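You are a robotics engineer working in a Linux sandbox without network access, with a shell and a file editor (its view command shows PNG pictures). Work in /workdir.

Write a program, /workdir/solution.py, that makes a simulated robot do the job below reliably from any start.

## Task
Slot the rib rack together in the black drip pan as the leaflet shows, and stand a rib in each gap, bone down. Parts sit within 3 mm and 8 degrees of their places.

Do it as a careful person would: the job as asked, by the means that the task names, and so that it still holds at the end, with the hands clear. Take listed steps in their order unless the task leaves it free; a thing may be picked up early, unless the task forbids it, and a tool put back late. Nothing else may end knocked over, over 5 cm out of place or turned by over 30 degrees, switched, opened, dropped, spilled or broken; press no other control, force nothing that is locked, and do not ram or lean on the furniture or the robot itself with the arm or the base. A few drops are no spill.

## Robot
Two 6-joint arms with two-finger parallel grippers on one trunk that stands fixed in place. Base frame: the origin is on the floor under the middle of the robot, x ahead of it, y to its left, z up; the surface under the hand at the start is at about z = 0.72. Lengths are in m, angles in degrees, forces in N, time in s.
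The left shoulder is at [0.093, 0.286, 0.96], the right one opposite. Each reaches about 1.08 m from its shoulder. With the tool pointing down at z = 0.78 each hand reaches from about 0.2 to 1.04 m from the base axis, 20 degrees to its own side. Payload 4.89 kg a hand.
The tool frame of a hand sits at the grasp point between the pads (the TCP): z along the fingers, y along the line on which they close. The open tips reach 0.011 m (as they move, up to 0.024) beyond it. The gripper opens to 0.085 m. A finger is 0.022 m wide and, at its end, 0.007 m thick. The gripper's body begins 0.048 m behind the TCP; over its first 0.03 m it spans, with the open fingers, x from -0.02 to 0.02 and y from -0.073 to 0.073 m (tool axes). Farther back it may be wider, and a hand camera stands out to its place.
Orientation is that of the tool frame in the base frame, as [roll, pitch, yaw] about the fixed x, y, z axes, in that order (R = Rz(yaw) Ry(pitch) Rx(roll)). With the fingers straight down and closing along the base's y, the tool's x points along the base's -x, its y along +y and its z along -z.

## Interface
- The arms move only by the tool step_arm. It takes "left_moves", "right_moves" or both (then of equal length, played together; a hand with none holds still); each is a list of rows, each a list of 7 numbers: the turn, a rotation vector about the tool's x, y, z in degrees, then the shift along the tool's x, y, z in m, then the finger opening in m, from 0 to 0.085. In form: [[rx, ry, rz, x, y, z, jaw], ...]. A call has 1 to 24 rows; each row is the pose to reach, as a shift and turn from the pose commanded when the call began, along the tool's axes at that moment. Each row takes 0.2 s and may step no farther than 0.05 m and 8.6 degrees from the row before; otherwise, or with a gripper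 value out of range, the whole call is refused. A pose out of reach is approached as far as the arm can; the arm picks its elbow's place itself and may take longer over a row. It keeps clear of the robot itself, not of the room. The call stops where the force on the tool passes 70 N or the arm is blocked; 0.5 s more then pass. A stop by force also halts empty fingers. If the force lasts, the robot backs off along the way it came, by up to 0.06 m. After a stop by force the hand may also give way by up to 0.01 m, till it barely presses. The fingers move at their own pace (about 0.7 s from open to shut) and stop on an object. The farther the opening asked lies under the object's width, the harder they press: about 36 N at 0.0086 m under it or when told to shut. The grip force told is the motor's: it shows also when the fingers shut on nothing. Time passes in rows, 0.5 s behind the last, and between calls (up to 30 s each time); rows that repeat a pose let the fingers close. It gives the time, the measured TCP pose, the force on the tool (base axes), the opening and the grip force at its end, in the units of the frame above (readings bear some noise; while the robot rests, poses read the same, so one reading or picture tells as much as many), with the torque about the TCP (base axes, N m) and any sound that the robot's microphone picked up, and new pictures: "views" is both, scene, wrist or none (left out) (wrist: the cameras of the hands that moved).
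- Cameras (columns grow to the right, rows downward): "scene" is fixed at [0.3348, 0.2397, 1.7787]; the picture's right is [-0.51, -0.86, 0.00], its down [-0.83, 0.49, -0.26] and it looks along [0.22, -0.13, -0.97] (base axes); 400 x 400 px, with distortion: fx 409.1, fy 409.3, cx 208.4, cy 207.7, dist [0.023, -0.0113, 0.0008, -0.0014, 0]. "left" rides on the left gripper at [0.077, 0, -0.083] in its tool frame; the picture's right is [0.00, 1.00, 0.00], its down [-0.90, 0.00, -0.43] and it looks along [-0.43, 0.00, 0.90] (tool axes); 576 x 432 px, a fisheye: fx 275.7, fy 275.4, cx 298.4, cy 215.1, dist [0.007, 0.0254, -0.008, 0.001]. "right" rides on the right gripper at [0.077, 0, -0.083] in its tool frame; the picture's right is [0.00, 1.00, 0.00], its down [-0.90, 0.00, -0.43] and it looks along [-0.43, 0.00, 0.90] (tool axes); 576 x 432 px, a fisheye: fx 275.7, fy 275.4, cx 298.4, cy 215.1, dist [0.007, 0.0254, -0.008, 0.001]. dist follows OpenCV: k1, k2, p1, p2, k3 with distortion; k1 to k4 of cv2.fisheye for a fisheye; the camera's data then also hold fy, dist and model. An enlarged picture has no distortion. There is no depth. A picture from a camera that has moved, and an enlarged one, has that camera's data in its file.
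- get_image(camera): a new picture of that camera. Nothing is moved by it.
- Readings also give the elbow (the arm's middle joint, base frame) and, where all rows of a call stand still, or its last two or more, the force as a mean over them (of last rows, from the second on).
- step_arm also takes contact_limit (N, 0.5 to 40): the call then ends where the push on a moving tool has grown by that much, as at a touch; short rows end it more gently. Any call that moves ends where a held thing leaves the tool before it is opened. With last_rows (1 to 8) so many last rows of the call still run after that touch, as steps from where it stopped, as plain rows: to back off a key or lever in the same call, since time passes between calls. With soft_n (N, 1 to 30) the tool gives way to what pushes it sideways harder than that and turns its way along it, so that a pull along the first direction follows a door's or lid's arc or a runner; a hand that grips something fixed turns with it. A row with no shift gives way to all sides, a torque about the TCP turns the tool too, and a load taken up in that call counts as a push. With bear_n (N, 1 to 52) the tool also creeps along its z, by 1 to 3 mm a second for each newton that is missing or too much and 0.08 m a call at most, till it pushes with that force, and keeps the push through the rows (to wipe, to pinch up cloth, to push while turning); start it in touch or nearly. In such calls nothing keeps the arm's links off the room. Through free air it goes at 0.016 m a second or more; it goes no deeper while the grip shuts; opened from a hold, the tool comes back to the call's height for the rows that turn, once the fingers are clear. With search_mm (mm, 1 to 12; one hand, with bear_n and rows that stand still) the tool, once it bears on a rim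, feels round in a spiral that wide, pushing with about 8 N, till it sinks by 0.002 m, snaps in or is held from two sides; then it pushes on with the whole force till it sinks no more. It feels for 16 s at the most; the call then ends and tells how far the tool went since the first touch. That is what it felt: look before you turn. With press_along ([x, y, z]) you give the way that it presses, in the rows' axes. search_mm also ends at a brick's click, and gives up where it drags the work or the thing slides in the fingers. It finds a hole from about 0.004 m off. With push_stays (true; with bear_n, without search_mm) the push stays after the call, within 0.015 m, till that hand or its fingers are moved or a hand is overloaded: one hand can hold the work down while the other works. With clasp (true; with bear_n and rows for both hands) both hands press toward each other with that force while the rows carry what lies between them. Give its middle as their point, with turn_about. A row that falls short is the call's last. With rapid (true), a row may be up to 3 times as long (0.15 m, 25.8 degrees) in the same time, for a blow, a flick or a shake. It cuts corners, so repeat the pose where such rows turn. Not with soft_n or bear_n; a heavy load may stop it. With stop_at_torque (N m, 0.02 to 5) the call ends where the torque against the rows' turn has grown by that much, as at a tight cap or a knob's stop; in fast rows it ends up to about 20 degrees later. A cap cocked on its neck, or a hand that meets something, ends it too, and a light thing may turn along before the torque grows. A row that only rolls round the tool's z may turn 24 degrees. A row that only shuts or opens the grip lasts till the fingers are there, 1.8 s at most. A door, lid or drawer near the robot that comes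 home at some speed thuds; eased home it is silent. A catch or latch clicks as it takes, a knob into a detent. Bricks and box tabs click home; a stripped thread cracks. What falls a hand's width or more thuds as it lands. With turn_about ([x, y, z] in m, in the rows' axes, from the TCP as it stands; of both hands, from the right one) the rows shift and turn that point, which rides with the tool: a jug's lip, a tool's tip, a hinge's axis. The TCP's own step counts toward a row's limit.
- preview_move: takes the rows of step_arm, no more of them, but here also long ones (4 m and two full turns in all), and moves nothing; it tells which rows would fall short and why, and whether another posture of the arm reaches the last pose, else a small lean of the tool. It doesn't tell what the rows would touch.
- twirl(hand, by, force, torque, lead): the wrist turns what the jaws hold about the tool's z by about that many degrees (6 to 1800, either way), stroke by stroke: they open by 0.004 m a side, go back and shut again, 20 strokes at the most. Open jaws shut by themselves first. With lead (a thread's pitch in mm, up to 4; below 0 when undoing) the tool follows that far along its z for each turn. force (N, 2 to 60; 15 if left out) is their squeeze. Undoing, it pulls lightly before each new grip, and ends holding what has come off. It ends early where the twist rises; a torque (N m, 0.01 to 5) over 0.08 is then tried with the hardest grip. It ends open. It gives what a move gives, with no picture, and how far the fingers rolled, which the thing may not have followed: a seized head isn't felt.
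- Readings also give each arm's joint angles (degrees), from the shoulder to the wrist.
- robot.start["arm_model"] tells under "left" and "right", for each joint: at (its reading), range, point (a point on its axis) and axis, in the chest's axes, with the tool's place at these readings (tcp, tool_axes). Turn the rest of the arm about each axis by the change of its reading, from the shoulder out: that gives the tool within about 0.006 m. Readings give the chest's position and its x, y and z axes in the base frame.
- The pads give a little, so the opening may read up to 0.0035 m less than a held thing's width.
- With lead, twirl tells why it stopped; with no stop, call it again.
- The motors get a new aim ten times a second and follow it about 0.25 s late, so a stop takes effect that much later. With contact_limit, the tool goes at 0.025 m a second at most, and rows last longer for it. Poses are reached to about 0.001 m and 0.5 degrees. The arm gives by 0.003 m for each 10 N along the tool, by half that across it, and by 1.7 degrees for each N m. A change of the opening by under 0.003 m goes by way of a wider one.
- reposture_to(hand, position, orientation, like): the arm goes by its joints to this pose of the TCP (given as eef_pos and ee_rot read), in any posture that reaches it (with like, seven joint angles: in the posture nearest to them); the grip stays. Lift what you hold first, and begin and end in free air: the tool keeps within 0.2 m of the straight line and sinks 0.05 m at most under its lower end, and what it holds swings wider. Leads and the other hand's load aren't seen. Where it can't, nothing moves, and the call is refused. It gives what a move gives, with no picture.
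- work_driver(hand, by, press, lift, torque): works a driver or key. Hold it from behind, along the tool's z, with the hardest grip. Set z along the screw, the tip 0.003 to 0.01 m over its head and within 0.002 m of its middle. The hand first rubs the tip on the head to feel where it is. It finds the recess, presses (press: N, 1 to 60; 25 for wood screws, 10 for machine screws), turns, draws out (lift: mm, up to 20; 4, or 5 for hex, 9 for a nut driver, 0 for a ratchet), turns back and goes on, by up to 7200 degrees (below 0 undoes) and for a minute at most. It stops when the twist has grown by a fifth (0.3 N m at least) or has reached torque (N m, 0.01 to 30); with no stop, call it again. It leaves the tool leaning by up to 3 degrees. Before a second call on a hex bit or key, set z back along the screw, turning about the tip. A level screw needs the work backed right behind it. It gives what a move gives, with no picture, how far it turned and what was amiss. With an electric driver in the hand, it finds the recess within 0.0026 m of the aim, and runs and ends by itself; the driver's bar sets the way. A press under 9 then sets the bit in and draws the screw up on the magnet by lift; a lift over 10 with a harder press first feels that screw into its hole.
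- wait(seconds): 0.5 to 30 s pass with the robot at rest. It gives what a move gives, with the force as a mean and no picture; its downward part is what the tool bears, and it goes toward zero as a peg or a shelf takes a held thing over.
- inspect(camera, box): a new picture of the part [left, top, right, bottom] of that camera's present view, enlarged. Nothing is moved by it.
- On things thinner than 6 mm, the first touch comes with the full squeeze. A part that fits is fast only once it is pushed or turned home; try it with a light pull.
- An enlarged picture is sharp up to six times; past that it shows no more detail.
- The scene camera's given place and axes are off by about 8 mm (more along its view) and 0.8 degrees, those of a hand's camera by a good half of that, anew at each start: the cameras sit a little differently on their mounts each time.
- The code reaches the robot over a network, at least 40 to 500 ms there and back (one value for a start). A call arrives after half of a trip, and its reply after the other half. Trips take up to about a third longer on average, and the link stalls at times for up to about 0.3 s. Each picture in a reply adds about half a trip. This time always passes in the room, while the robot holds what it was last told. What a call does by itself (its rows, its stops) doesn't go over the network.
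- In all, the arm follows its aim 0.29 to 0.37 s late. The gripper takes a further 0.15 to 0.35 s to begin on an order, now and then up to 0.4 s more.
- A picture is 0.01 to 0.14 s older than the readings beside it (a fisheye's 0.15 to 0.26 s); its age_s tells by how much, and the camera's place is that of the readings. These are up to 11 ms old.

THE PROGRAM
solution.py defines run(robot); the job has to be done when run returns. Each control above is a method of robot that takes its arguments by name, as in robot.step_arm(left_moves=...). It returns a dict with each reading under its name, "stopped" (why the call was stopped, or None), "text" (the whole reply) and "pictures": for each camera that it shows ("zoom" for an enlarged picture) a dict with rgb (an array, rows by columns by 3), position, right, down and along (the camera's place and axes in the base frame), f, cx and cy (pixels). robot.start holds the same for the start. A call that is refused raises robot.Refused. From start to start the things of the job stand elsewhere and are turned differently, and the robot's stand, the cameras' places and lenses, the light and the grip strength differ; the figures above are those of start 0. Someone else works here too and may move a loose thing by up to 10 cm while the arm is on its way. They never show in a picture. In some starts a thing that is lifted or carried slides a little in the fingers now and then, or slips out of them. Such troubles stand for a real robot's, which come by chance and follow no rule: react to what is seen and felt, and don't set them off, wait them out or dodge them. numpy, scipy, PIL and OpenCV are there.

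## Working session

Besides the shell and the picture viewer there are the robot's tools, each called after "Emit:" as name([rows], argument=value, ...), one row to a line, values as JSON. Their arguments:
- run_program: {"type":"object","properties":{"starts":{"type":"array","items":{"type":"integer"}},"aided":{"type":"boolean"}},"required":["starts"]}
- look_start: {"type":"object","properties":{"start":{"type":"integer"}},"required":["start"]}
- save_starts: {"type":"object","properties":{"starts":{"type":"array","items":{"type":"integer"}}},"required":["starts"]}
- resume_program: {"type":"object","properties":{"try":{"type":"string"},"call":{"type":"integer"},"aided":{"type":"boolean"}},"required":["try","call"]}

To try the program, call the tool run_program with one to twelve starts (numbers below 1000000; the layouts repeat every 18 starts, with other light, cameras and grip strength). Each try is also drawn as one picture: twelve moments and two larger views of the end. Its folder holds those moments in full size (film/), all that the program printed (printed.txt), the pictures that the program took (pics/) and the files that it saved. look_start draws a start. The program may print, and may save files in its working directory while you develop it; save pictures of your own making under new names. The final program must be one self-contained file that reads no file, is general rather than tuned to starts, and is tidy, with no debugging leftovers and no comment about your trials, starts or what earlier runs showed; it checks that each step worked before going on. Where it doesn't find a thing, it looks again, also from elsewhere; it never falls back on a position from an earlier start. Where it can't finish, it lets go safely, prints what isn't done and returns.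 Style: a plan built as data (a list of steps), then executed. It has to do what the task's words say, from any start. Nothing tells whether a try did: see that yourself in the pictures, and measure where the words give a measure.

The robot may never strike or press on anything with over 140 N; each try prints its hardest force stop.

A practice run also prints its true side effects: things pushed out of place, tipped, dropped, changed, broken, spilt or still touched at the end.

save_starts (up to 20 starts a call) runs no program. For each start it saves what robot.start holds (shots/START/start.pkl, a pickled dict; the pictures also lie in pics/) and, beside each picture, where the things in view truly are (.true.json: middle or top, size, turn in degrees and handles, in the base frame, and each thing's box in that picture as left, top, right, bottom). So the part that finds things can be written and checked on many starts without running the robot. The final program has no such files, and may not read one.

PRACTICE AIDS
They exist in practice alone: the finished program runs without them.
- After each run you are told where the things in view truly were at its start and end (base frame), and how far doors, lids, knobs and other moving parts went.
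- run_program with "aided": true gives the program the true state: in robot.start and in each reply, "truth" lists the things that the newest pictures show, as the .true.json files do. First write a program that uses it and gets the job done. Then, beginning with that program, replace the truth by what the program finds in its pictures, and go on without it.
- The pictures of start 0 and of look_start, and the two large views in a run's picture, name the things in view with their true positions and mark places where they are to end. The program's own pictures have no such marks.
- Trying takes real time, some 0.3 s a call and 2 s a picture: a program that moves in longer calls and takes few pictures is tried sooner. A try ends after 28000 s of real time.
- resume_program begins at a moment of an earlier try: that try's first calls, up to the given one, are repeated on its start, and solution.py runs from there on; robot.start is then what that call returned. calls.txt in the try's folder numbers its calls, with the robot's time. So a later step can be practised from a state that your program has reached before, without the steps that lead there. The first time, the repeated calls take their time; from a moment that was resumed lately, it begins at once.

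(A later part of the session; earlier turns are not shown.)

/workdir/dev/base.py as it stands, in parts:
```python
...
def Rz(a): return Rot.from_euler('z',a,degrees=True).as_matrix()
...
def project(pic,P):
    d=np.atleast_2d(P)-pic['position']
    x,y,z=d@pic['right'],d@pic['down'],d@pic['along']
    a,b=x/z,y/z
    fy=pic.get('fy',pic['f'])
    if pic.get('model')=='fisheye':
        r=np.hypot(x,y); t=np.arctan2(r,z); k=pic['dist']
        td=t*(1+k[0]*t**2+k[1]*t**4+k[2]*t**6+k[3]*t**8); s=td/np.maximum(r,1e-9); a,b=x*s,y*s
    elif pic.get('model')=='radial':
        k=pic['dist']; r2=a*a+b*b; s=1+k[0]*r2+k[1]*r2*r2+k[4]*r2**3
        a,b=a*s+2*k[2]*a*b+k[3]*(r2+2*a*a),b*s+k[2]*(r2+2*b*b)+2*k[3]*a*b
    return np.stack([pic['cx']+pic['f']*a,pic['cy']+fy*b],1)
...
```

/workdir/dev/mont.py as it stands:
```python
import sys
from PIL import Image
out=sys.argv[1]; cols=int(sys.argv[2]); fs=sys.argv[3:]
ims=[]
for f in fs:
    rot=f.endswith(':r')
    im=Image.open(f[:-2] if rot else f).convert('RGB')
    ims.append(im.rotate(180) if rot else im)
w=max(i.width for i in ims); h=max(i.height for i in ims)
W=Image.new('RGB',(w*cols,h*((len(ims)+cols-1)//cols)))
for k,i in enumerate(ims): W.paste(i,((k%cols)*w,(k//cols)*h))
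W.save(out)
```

View /workdir/pics/m.png

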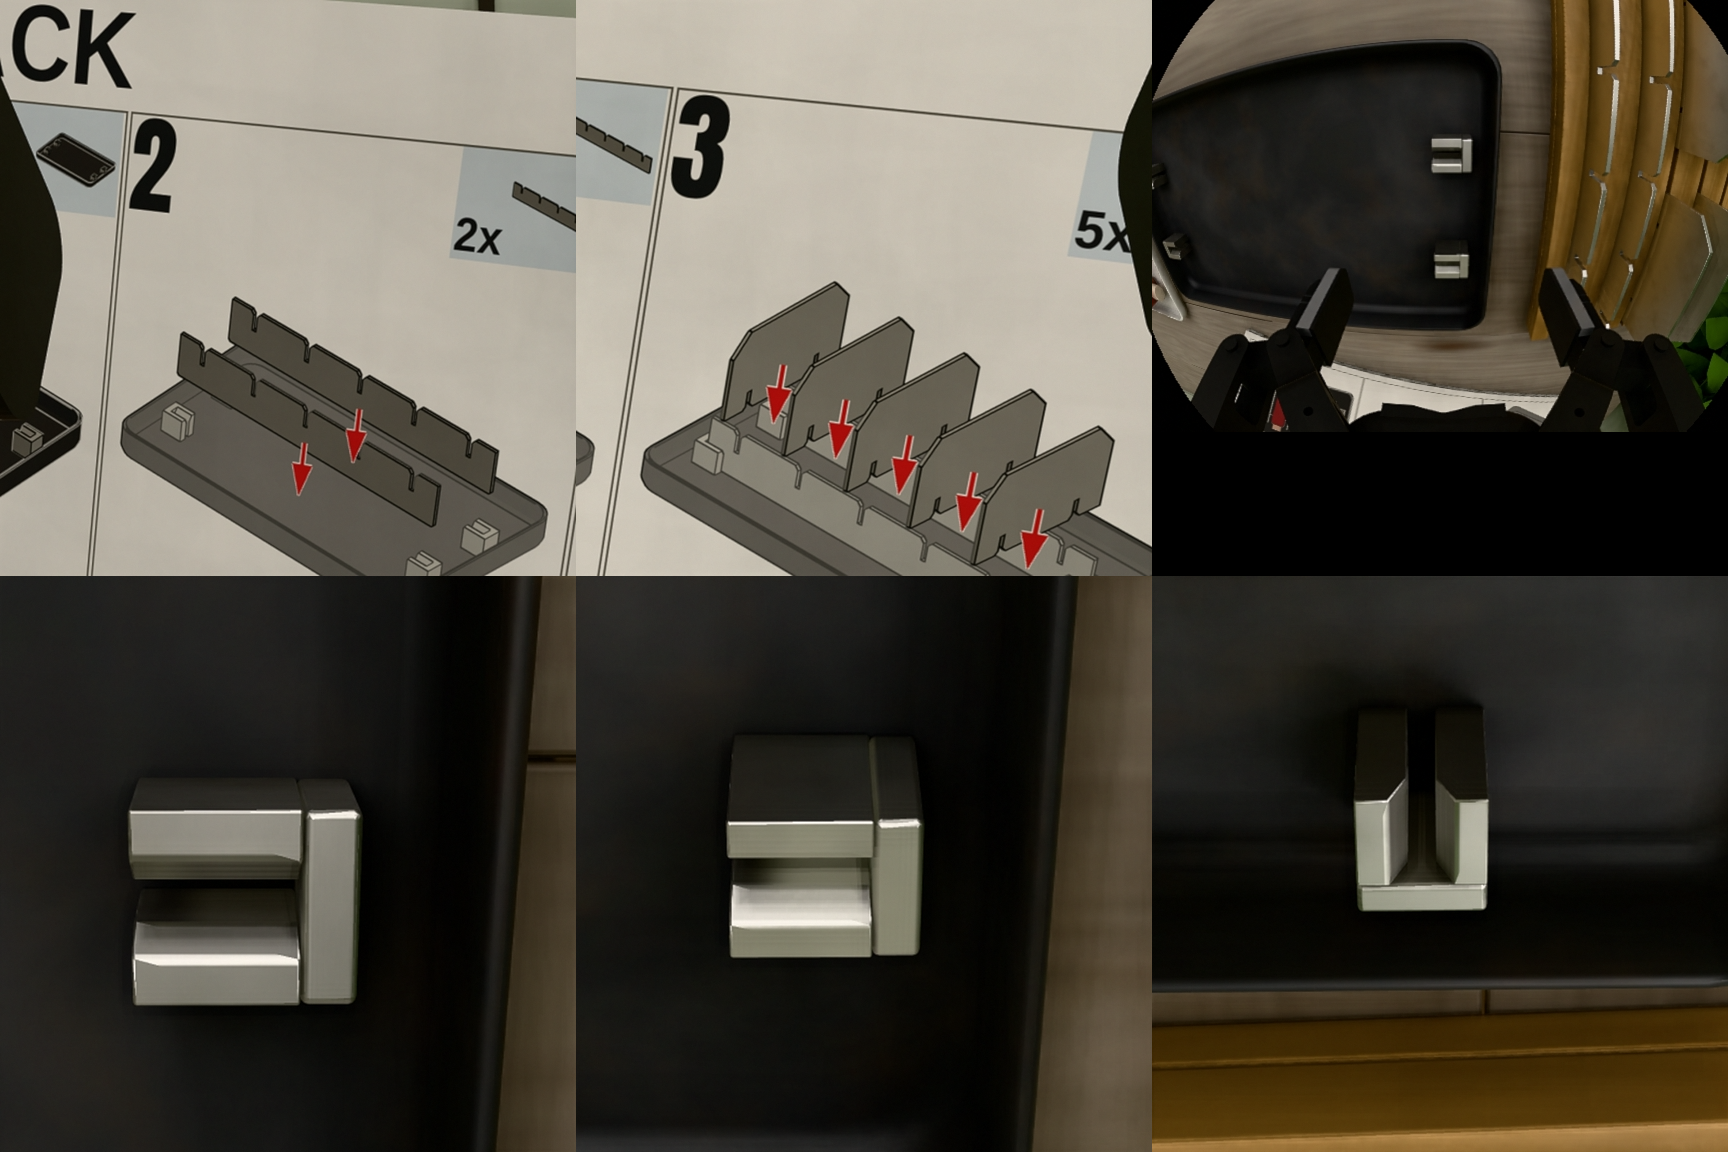

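View /workdir/pics/m2.png

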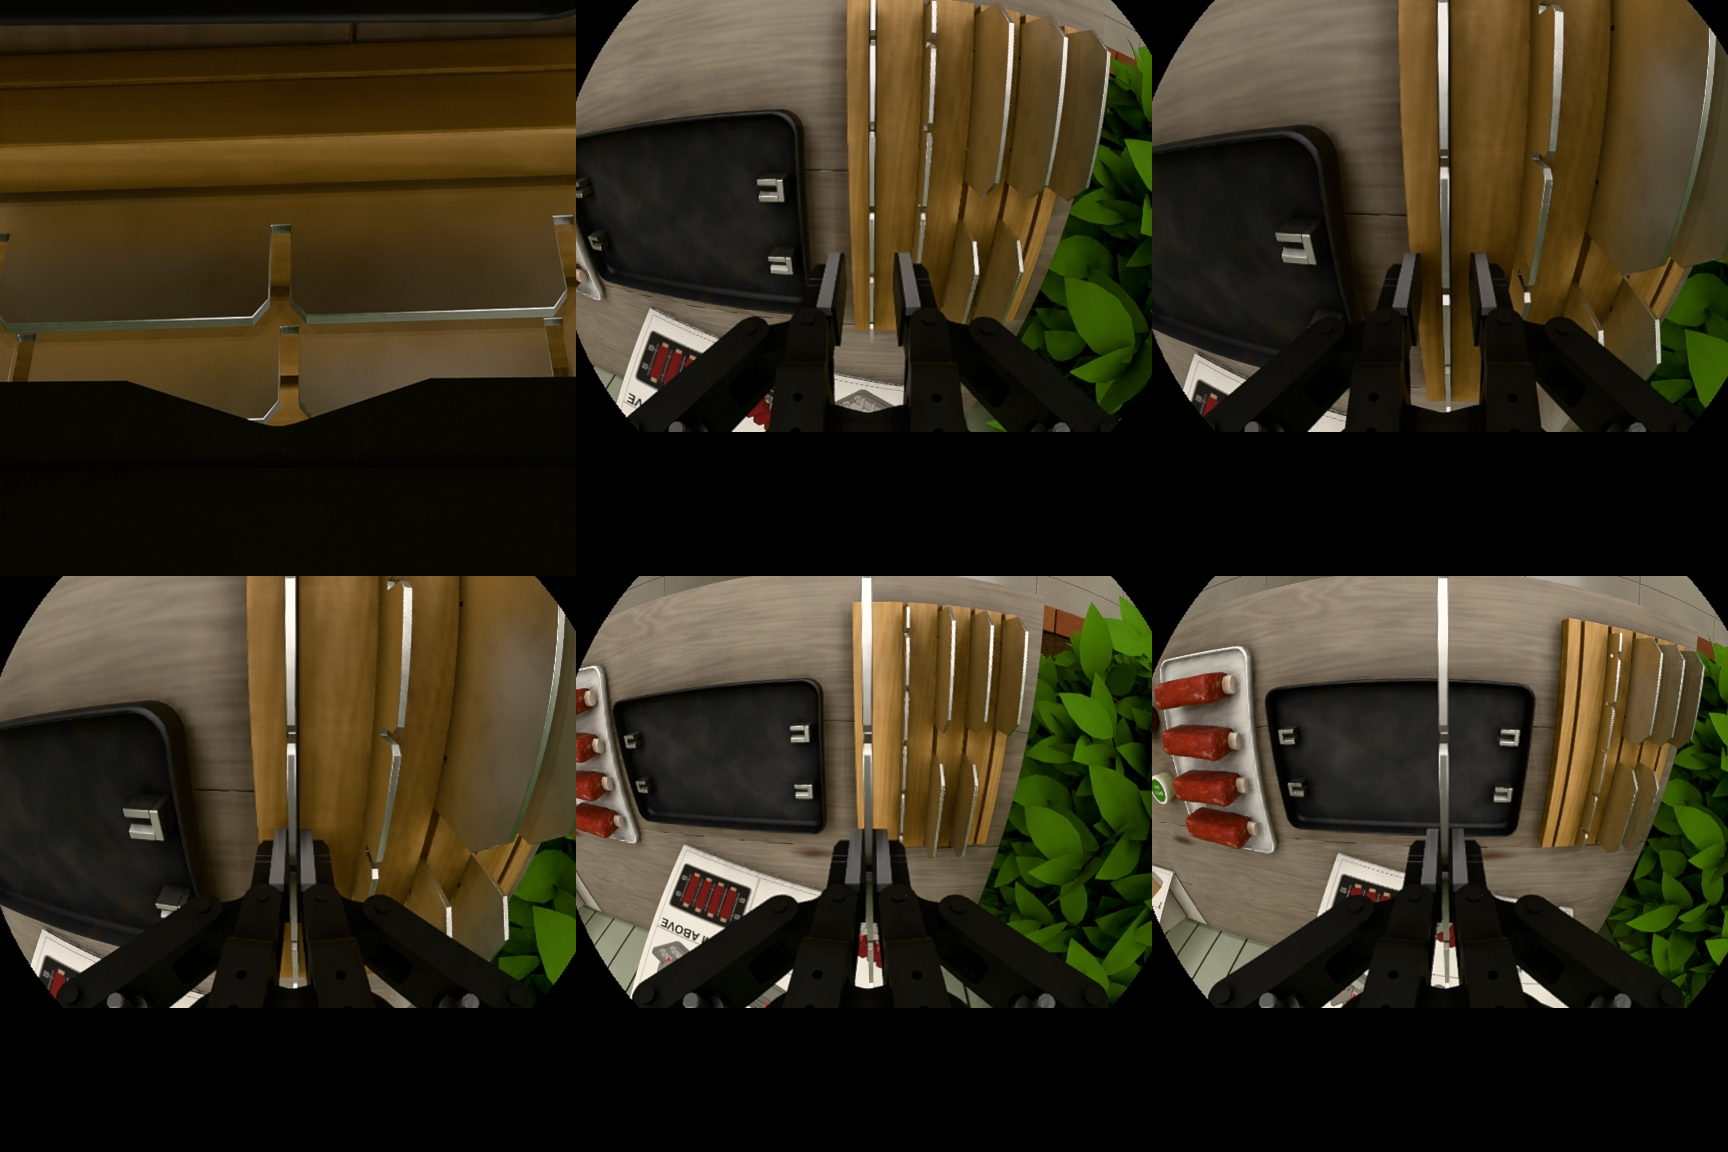

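View /workdir/pics/m3.png

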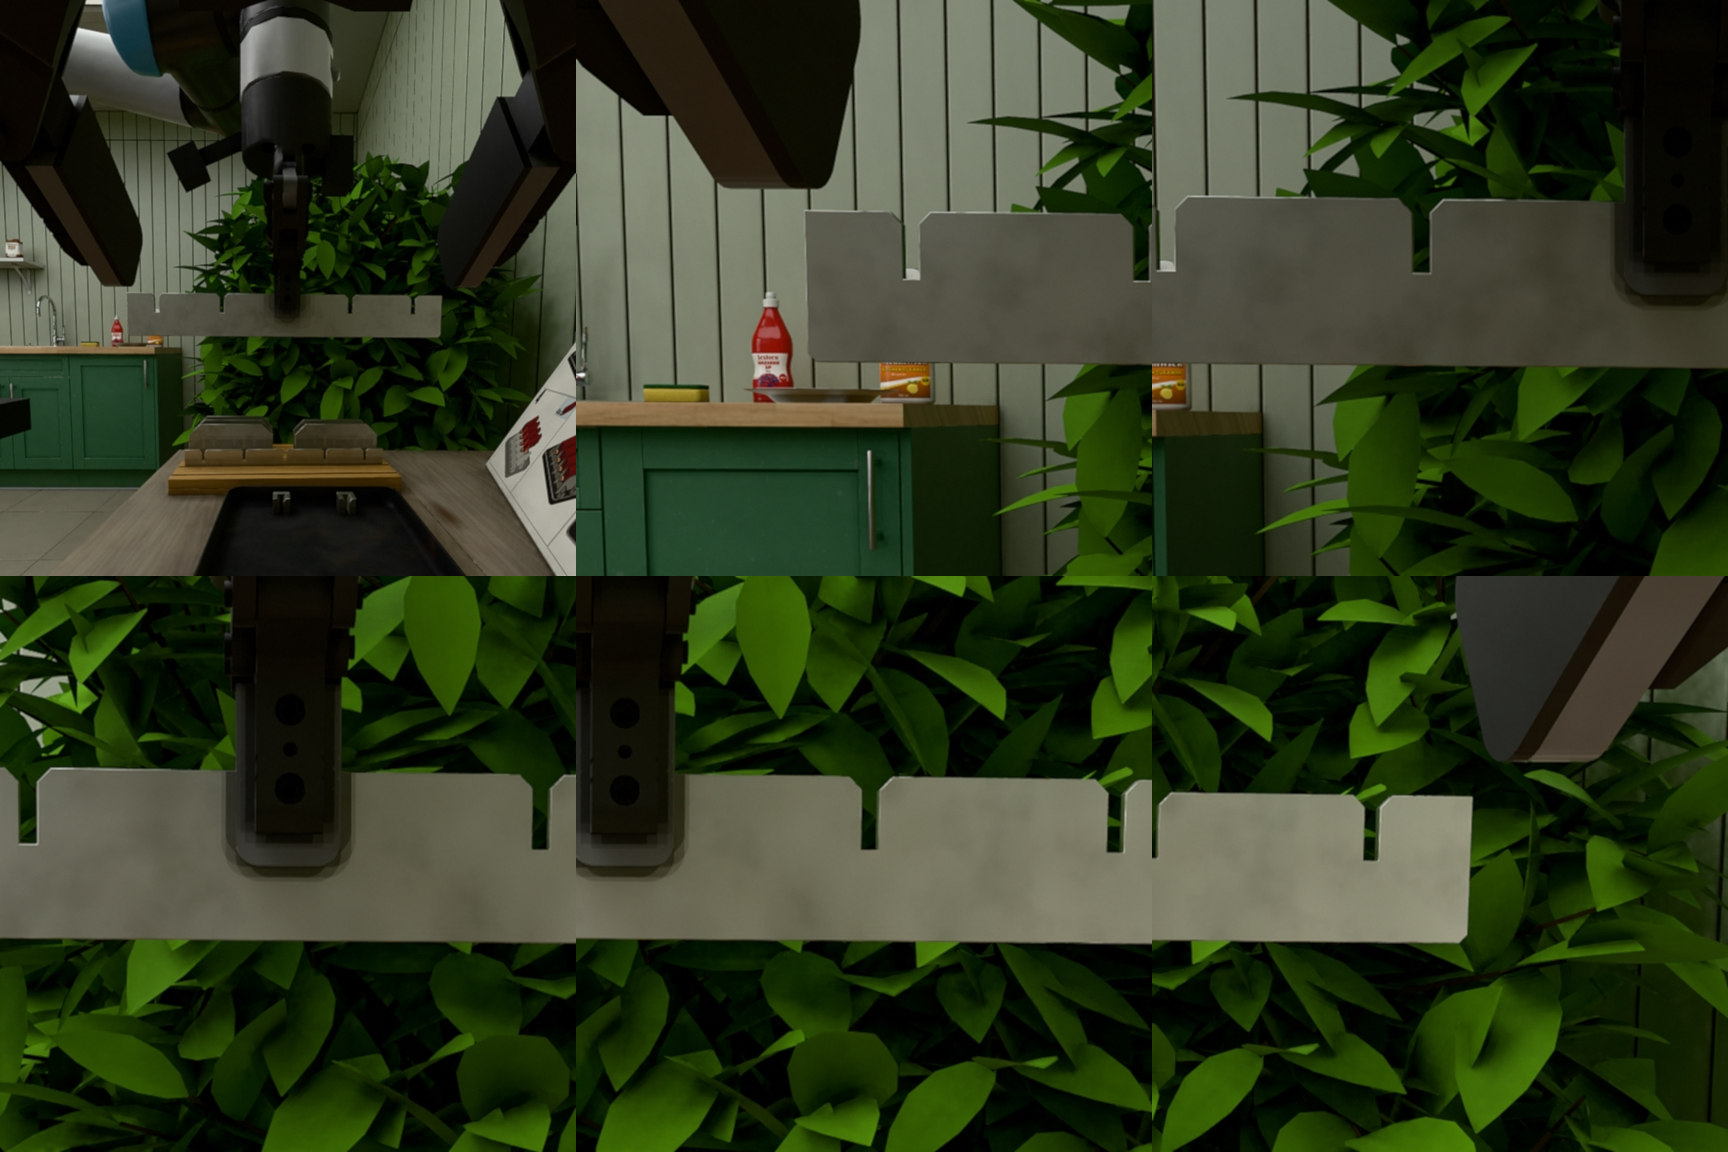

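View /workdir/pics/m4.png

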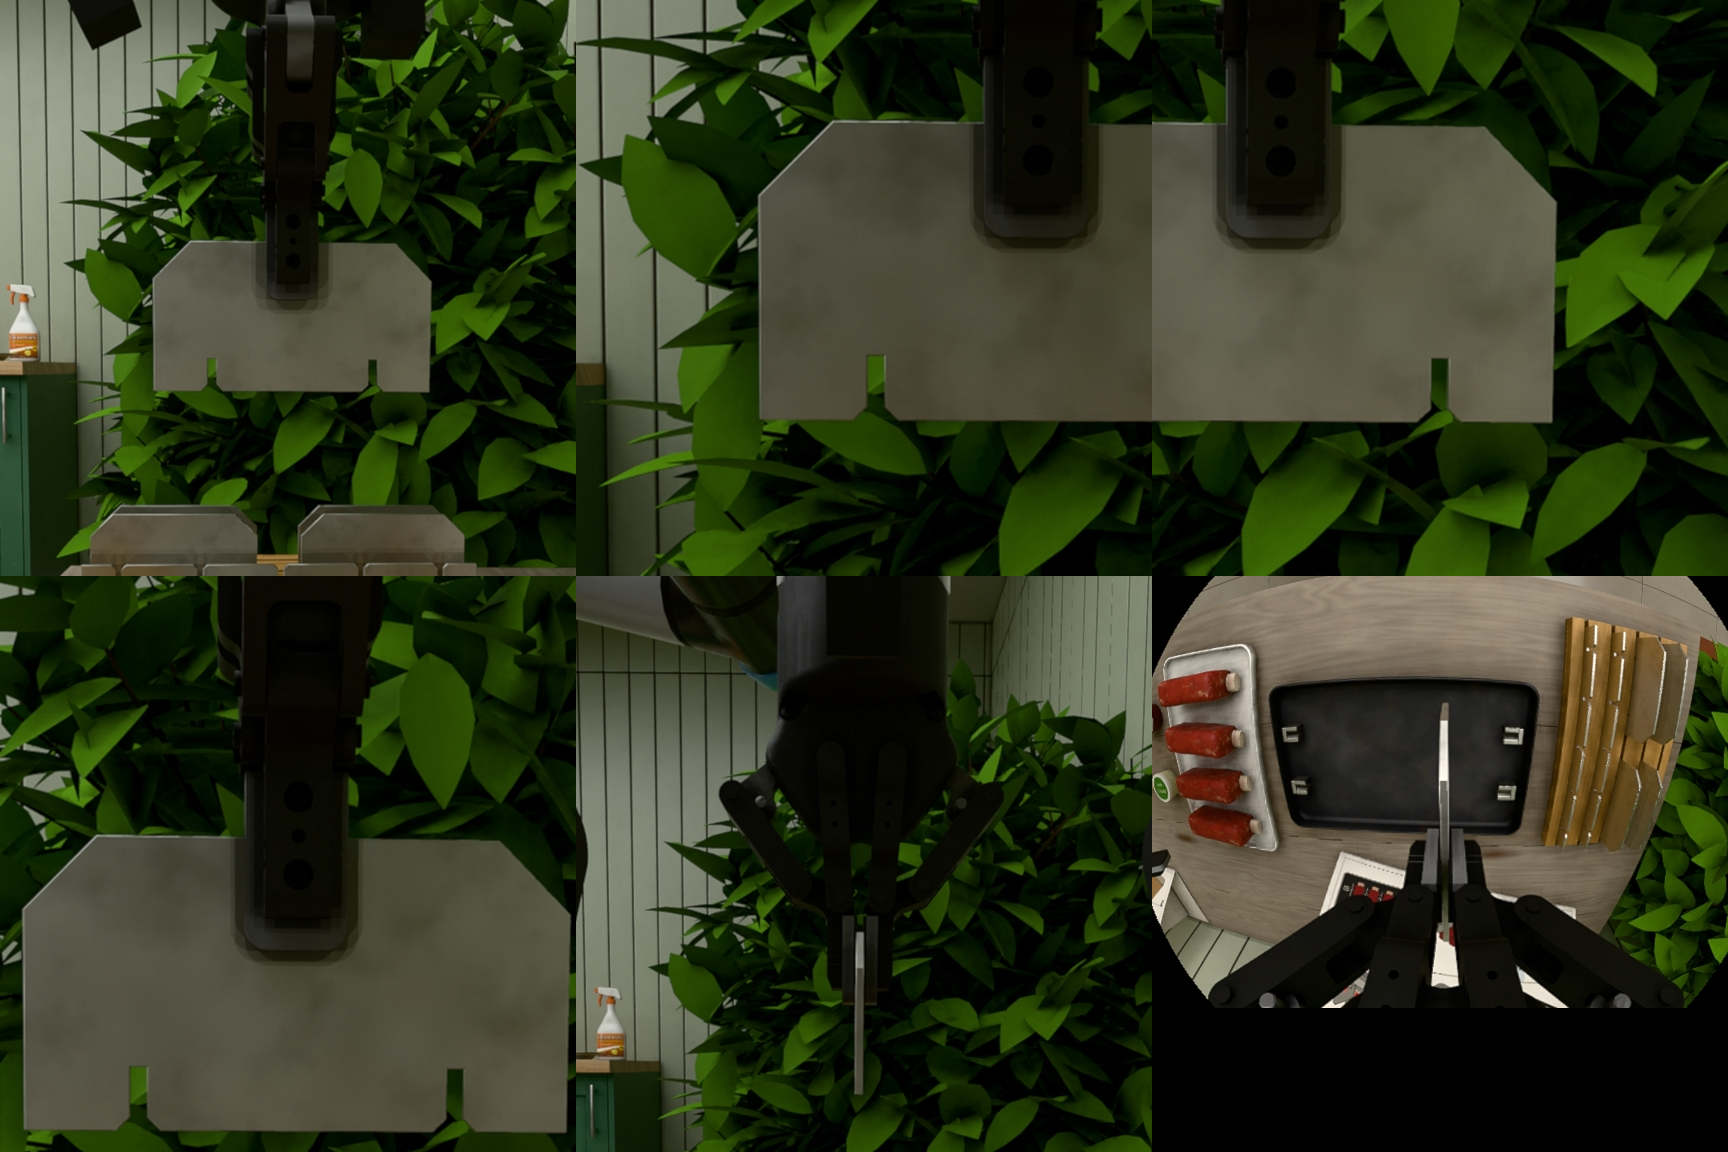

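```bash
cd /workdir; cat > dev/off.py <<'E'
import json,sys,os
sys.path.insert(0,'/workdir/dev')
from base import *
def load(f):
    f=f.rsplit('.',1)[0] if f.endswith(('.png','.json')) else f
    d=json.load(open(f+'.json'))
    for k in('position','right','down','along','dist'):
        if k in d: d[k]=np.array(d[k],float)
    d['rgb']=np.array(Image.open(f+'.png').convert('RGB'))
    return d
def rectify(pic,o,u,v,ur,vr,res):
    a=np.arange(ur[0],ur[1],res); b=np.arange(vr[0],vr[1],res)
    A,B=np.meshgrid(a,b)
    P=np.array(o)+A.reshape(-1,1)*np.array(u)+B.reshape(-1,1)*np.array(v)
    uv=project(pic,P).astype(np.float32).reshape(len(b),len(a),2)
    return cv2.remap(pic['rgb'],uv[...,0],uv[...,1],cv2.INTER_LINEAR),a,b
def grid(im,a,b,step=0.005):
    im=im.copy(); res=a[1]-a[0]
    for x in np.arange(np.ceil(a[0]/step),a[-1]/step):
        c=int(round((x*step-a[0])/res)); cv2.line(im,(c,0),(c,12),(255,255,0),1); cv2.putText(im,'%d'%round(x*step*1000),(c-10,24),0,0.35,(255,255,0))
        im[::6,min(c,im.shape[1]-1)]=(255,0,255)
    for y in np.arange(np.ceil(b[0]/step),b[-1]/step):
        c=int(round((y*step-b[0])/res)); cv2.line(im,(0,c),(12,c),(255,255,0),1); cv2.putText(im,'%d'%round(y*step*1000),(14,c+4),0,0.35,(255,255,0))
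        im[min(c,im.shape[0]-1),::6]=(255,0,255)
    return im
E
cat > dev/t.py <<'E'
from off import *
u=Rz(2)@[1,0,0]
out=[]
for n,r in (('r1',(-0.145,-0.045)),('r5',(0.045,0.145))):
    p=pickle.load(open(f'runs/004_start0/{n}.pkl','rb'))
    im,a,b=rectify(p,[0.68,0.1-0.0015,0.946],u,[0,0,-1],r,(-0.01,0.045),0.000125); out.append(grid(im,a,b))
r1=np.hstack([o[:,:800] for o in out]); out=[]
for n,r in (('d1',(-0.07,0.03)),('d2',(-0.03,0.07))):
    p=pickle.load(open(f'runs/004_start0/{n}.pkl','rb'))
    im,a,b=rectify(p,[0.682,0.1-0.0015,0.951],u,[0,0,-1],r,(-0.01,0.075),0.000125); out.append(grid(im,a,b))
Image.fromarray(np.vstack([r1,np.hstack([o[:,:800] for o in out])])).save('pics/m.png')
out=[]
for n,c in (('008',0.675),('009',0.745),('012',0.675)):
    p=load(f'runs/004_start0/pics/{n}_zoom')
    im,a,b=rectify(p,[0.71,0.043,0.741],[0,1,0],[1,0,0],(0.115,0.155),(c-0.71-0.02,c-0.71+0.02),0.00008); out.append(grid(im,a,b)[:500,:500])
Image.fromarray(np.hstack(out)).save('pics/m2.png')
E
PYTHONPATH=dev python3 dev/t.py
```

```text
Traceback (most recent call last):
  File "/workdir/dev/t.py", line 1, in <module>
    from off import *
  File "/workdir/dev/off.py", line 3, in <module>
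    from base import *
  File "/workdir/dev/base.py", line 1, in <module>
    import numpy as np, cv2, pickle, time
ModuleNotFoundError: No module named 'cv2'
```

View /workdir/pics/m.png

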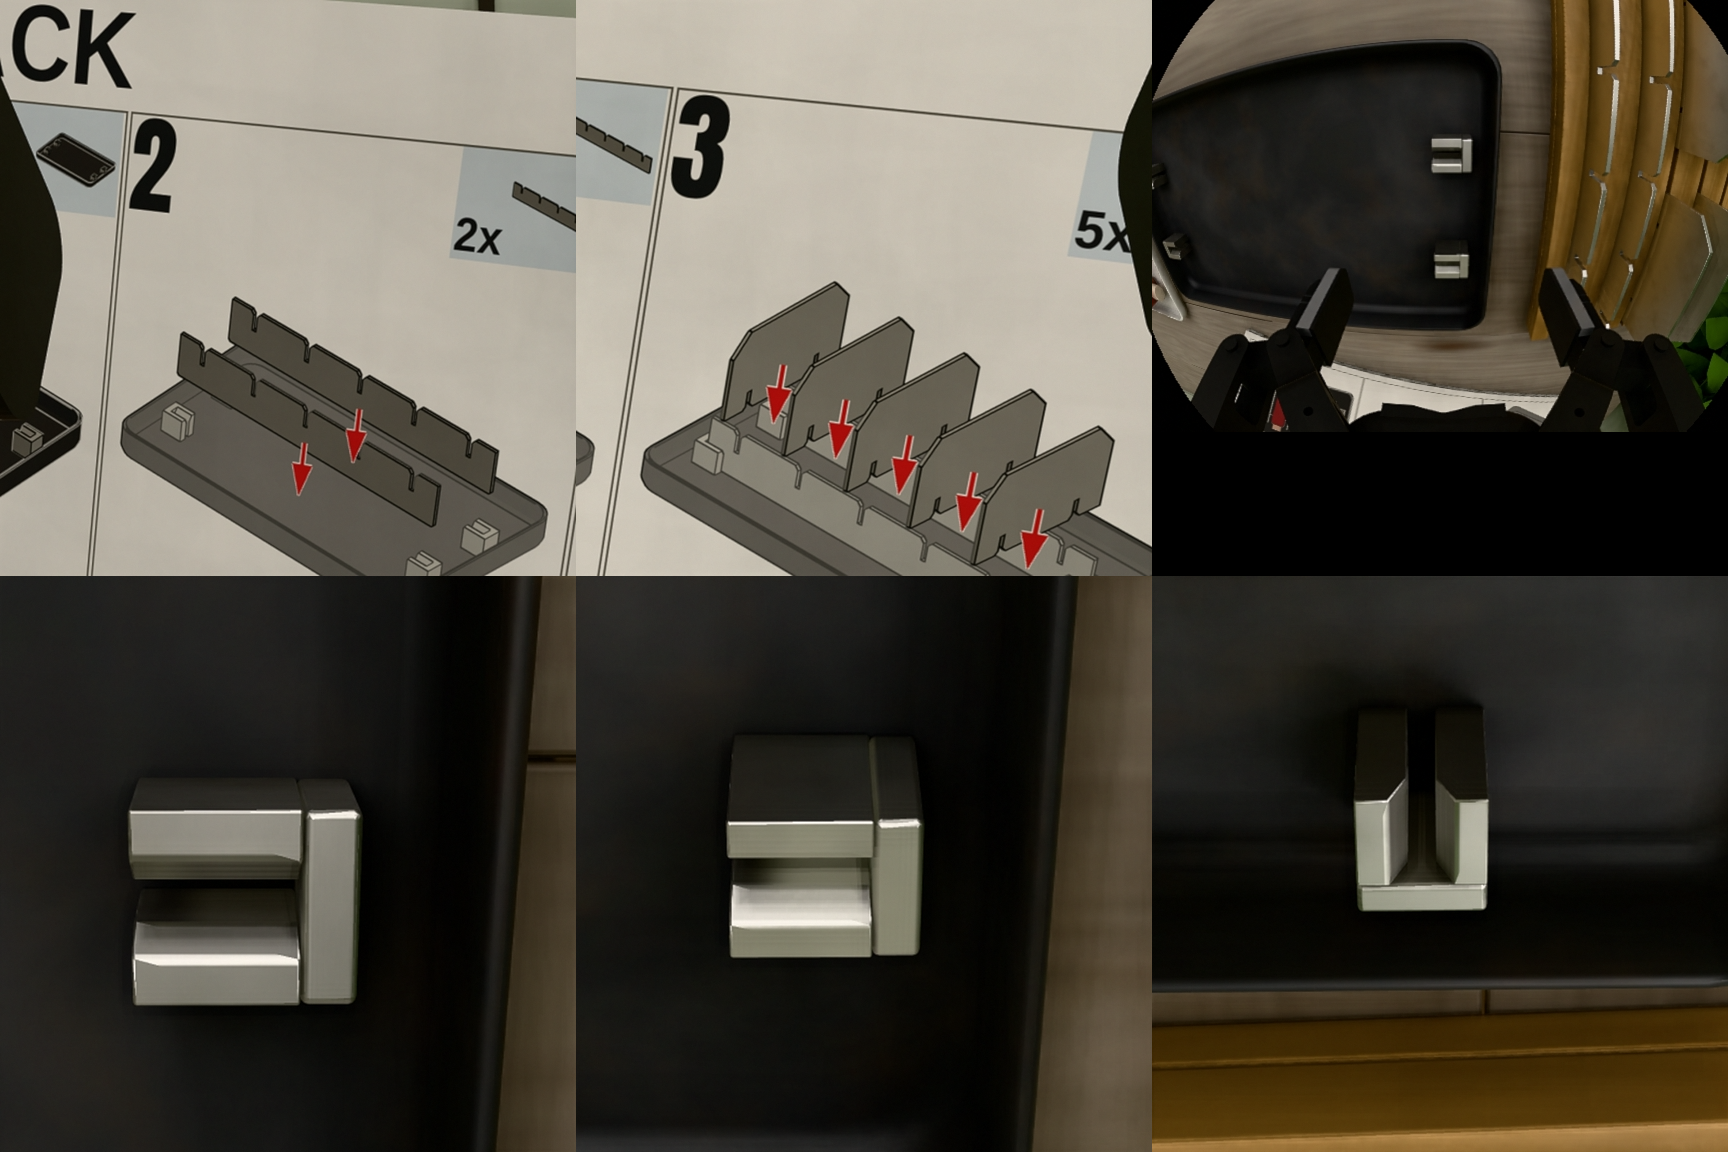

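View /workdir/pics/m2.png

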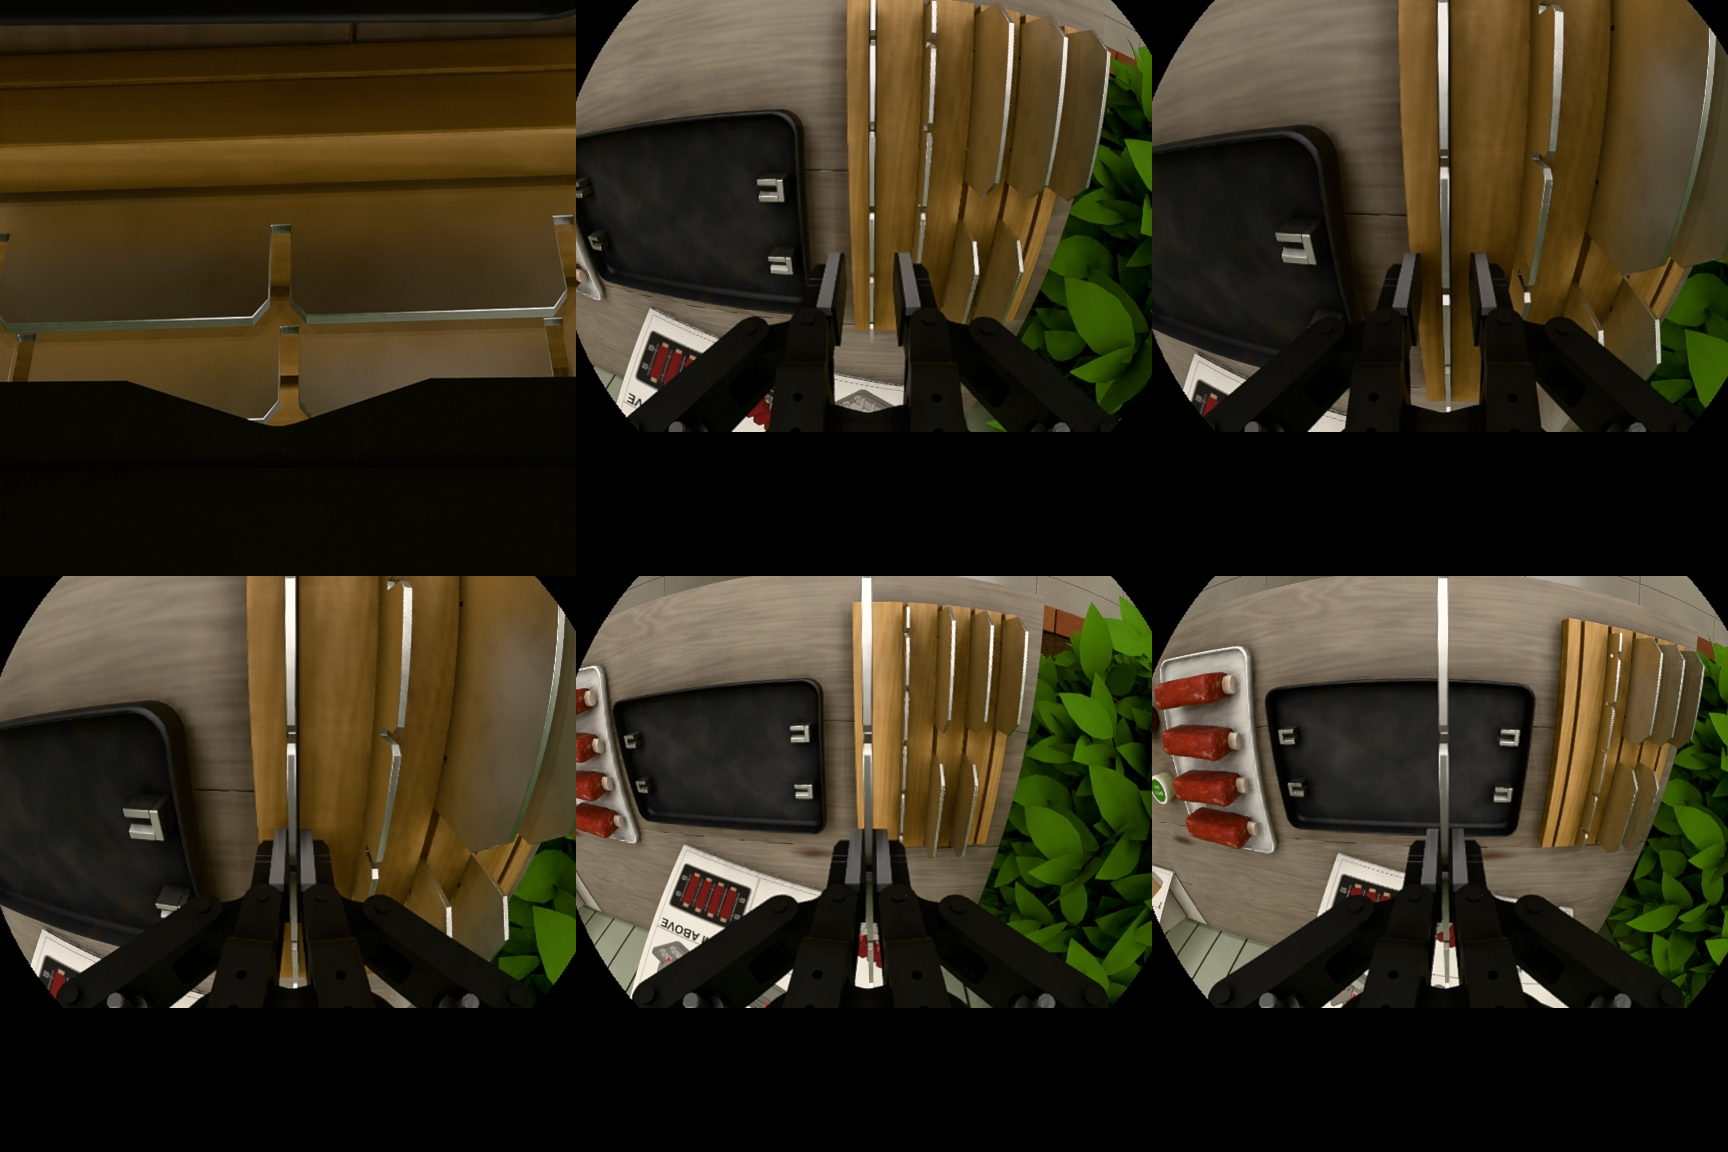

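```bash
cd /workdir; echo $PYTHONPATH; python3 dev/t.py && python3 dev/mont.py pics/m3.png 1 pics/m.png pics/m2.png && python3 -c "
from PIL import Image
i=Image.open('pics/m3.png'); i.crop((0,0,1600,1640)).save('pics/m3.png')"
```

```text
(no output)
```

View /workdir/pics/m3.png

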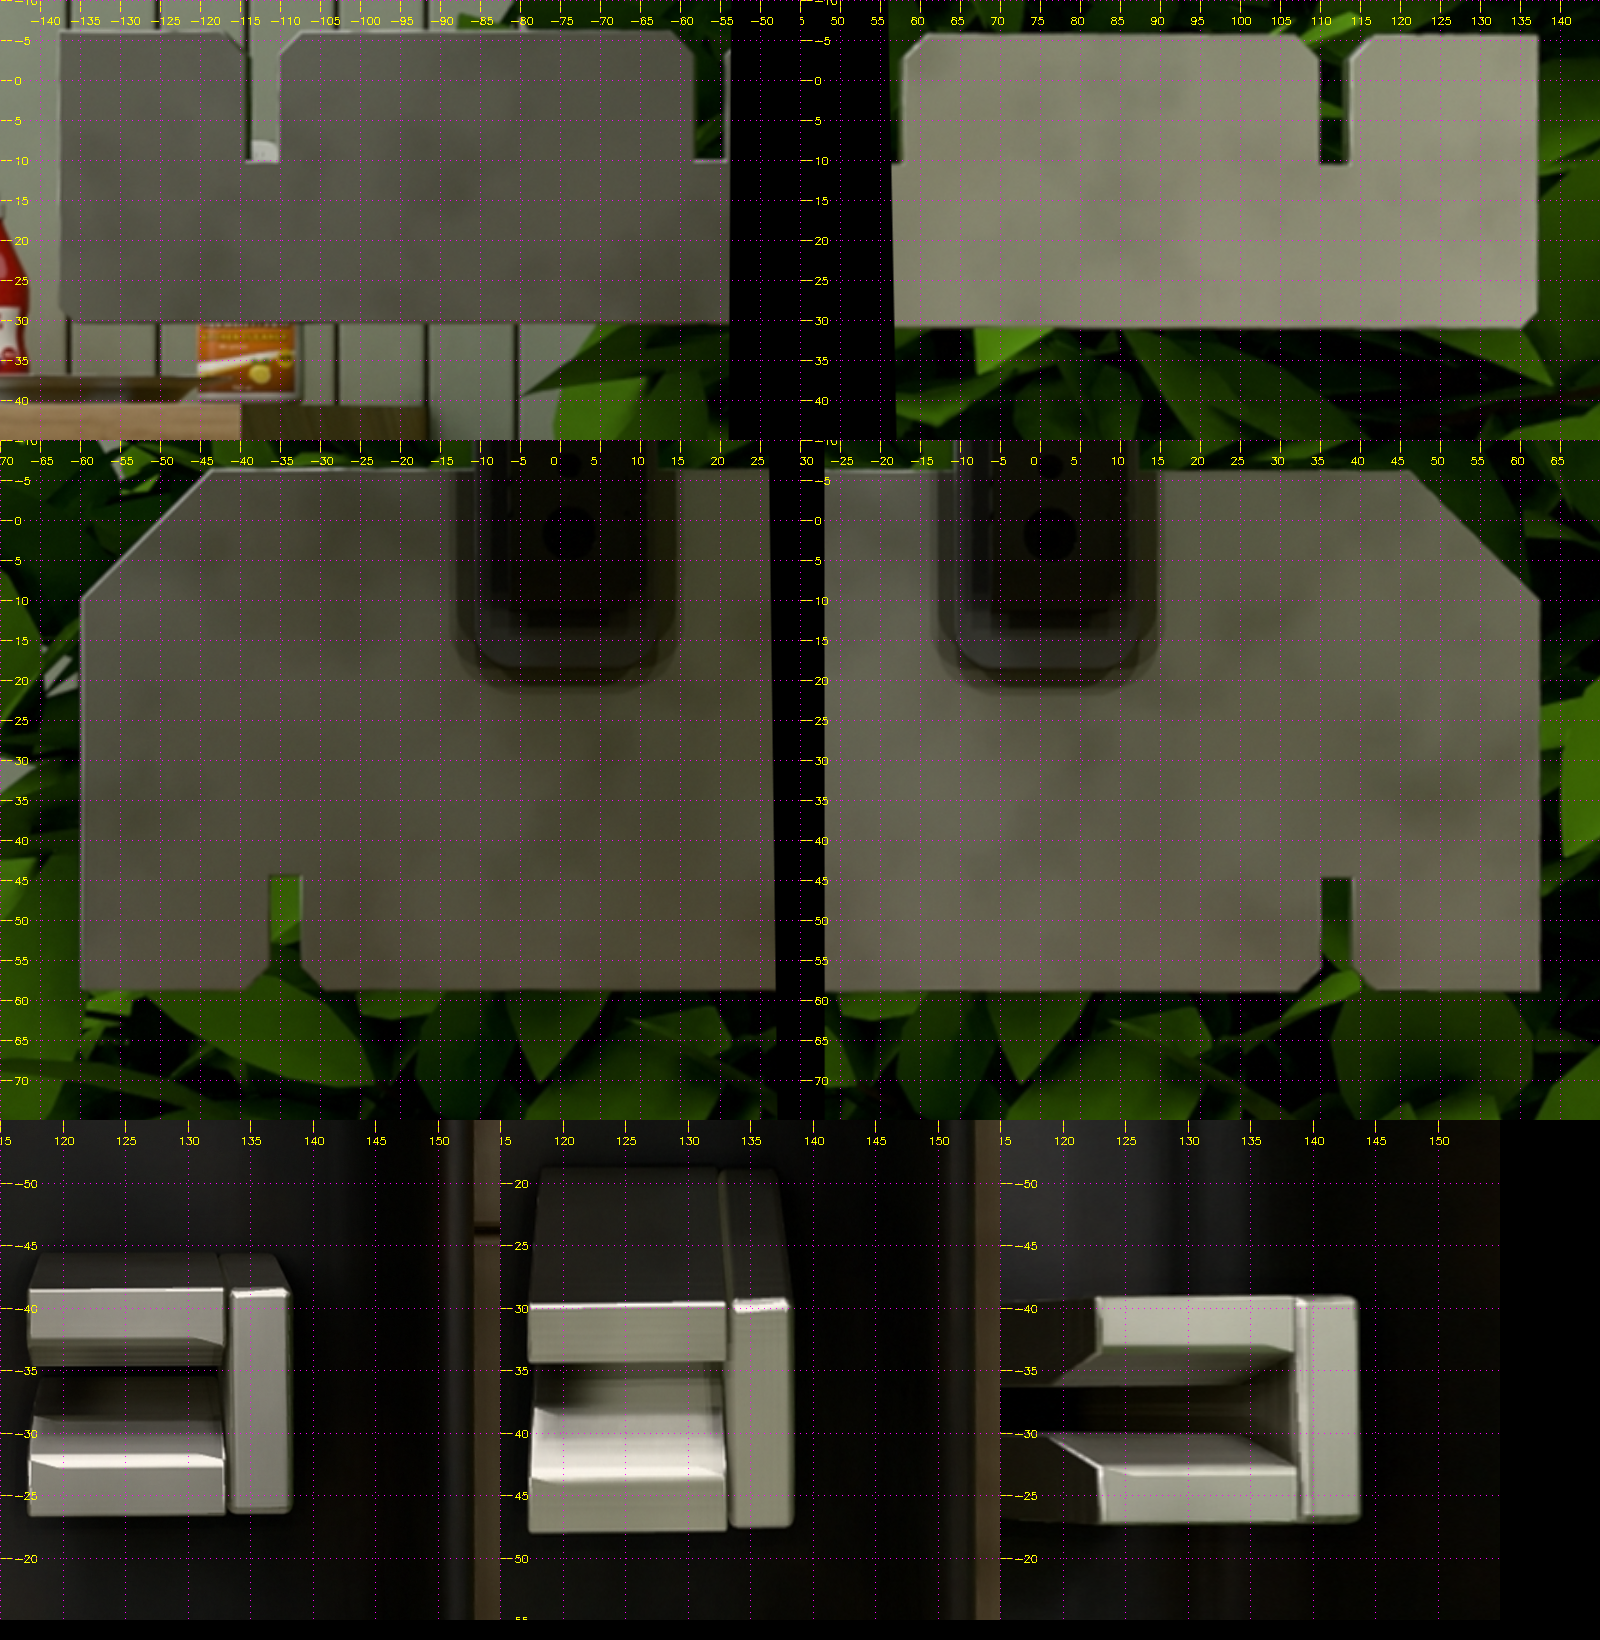

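```bash
cd /workdir; ls runs/004_start0/film; cat runs/004_start0/calls.txt | tr '\n' ';'; python3 dev/mont.py pics/m.png 3 runs/004_start0/film/*0[89]*.* runs/004_start0/film/*10*.* shots/9/pics/000_scene.png shots/5/pics/000_scene.png shots/7/pics/000_scene.png
```

```text
00_0s.png
01_5s.png
02_11s.png
03_11s.png
04_17s.png
05_23s.png
06_28s.png
07_34s.png
08_41s.png
09_41s.png
10_47s.png
11_51s.png
1 2.1 s step_arm;2 4.8 s step_arm;3 4.9 s inspect;4 5.0 s inspect;5 6.7 s step_arm;6 8.1 s step_arm;7 8.1 s inspect;8 8.2 s inspect;9 11.4 s step_arm;10 11.4 s inspect;11 11.5 s inspect;12 12.9 s step_arm;13 15.8 s step_arm;14 16.9 s step_arm;15 18.5 s step_arm;16 20.1 s step_arm;17 21.6 s step_arm;18 23.1 s step_arm;19 24.7 s step_arm;20 28.2 s step_arm;21 28.3 s inspect;22 28.4 s inspect;23 28.5 s inspect;24 28.6 s inspect;25 28.7 s inspect;26 28.8 s inspect;27 30.3 s step_arm;28 31.8 s step_arm;29 33.5 s step_arm;30 34.9 s step_arm;31 36.0 s step_arm;32 37.5 s step_arm;33 40.6 s step_arm;34 41.9 s step_arm;35 43.5 s step_arm;36 46.5 s step_arm;37 46.6 s inspect;38 46.7 s inspect;39 46.8 s inspect;40 46.9 s inspect;41 50.9 s step_arm;42 51.0 s inspect;
```

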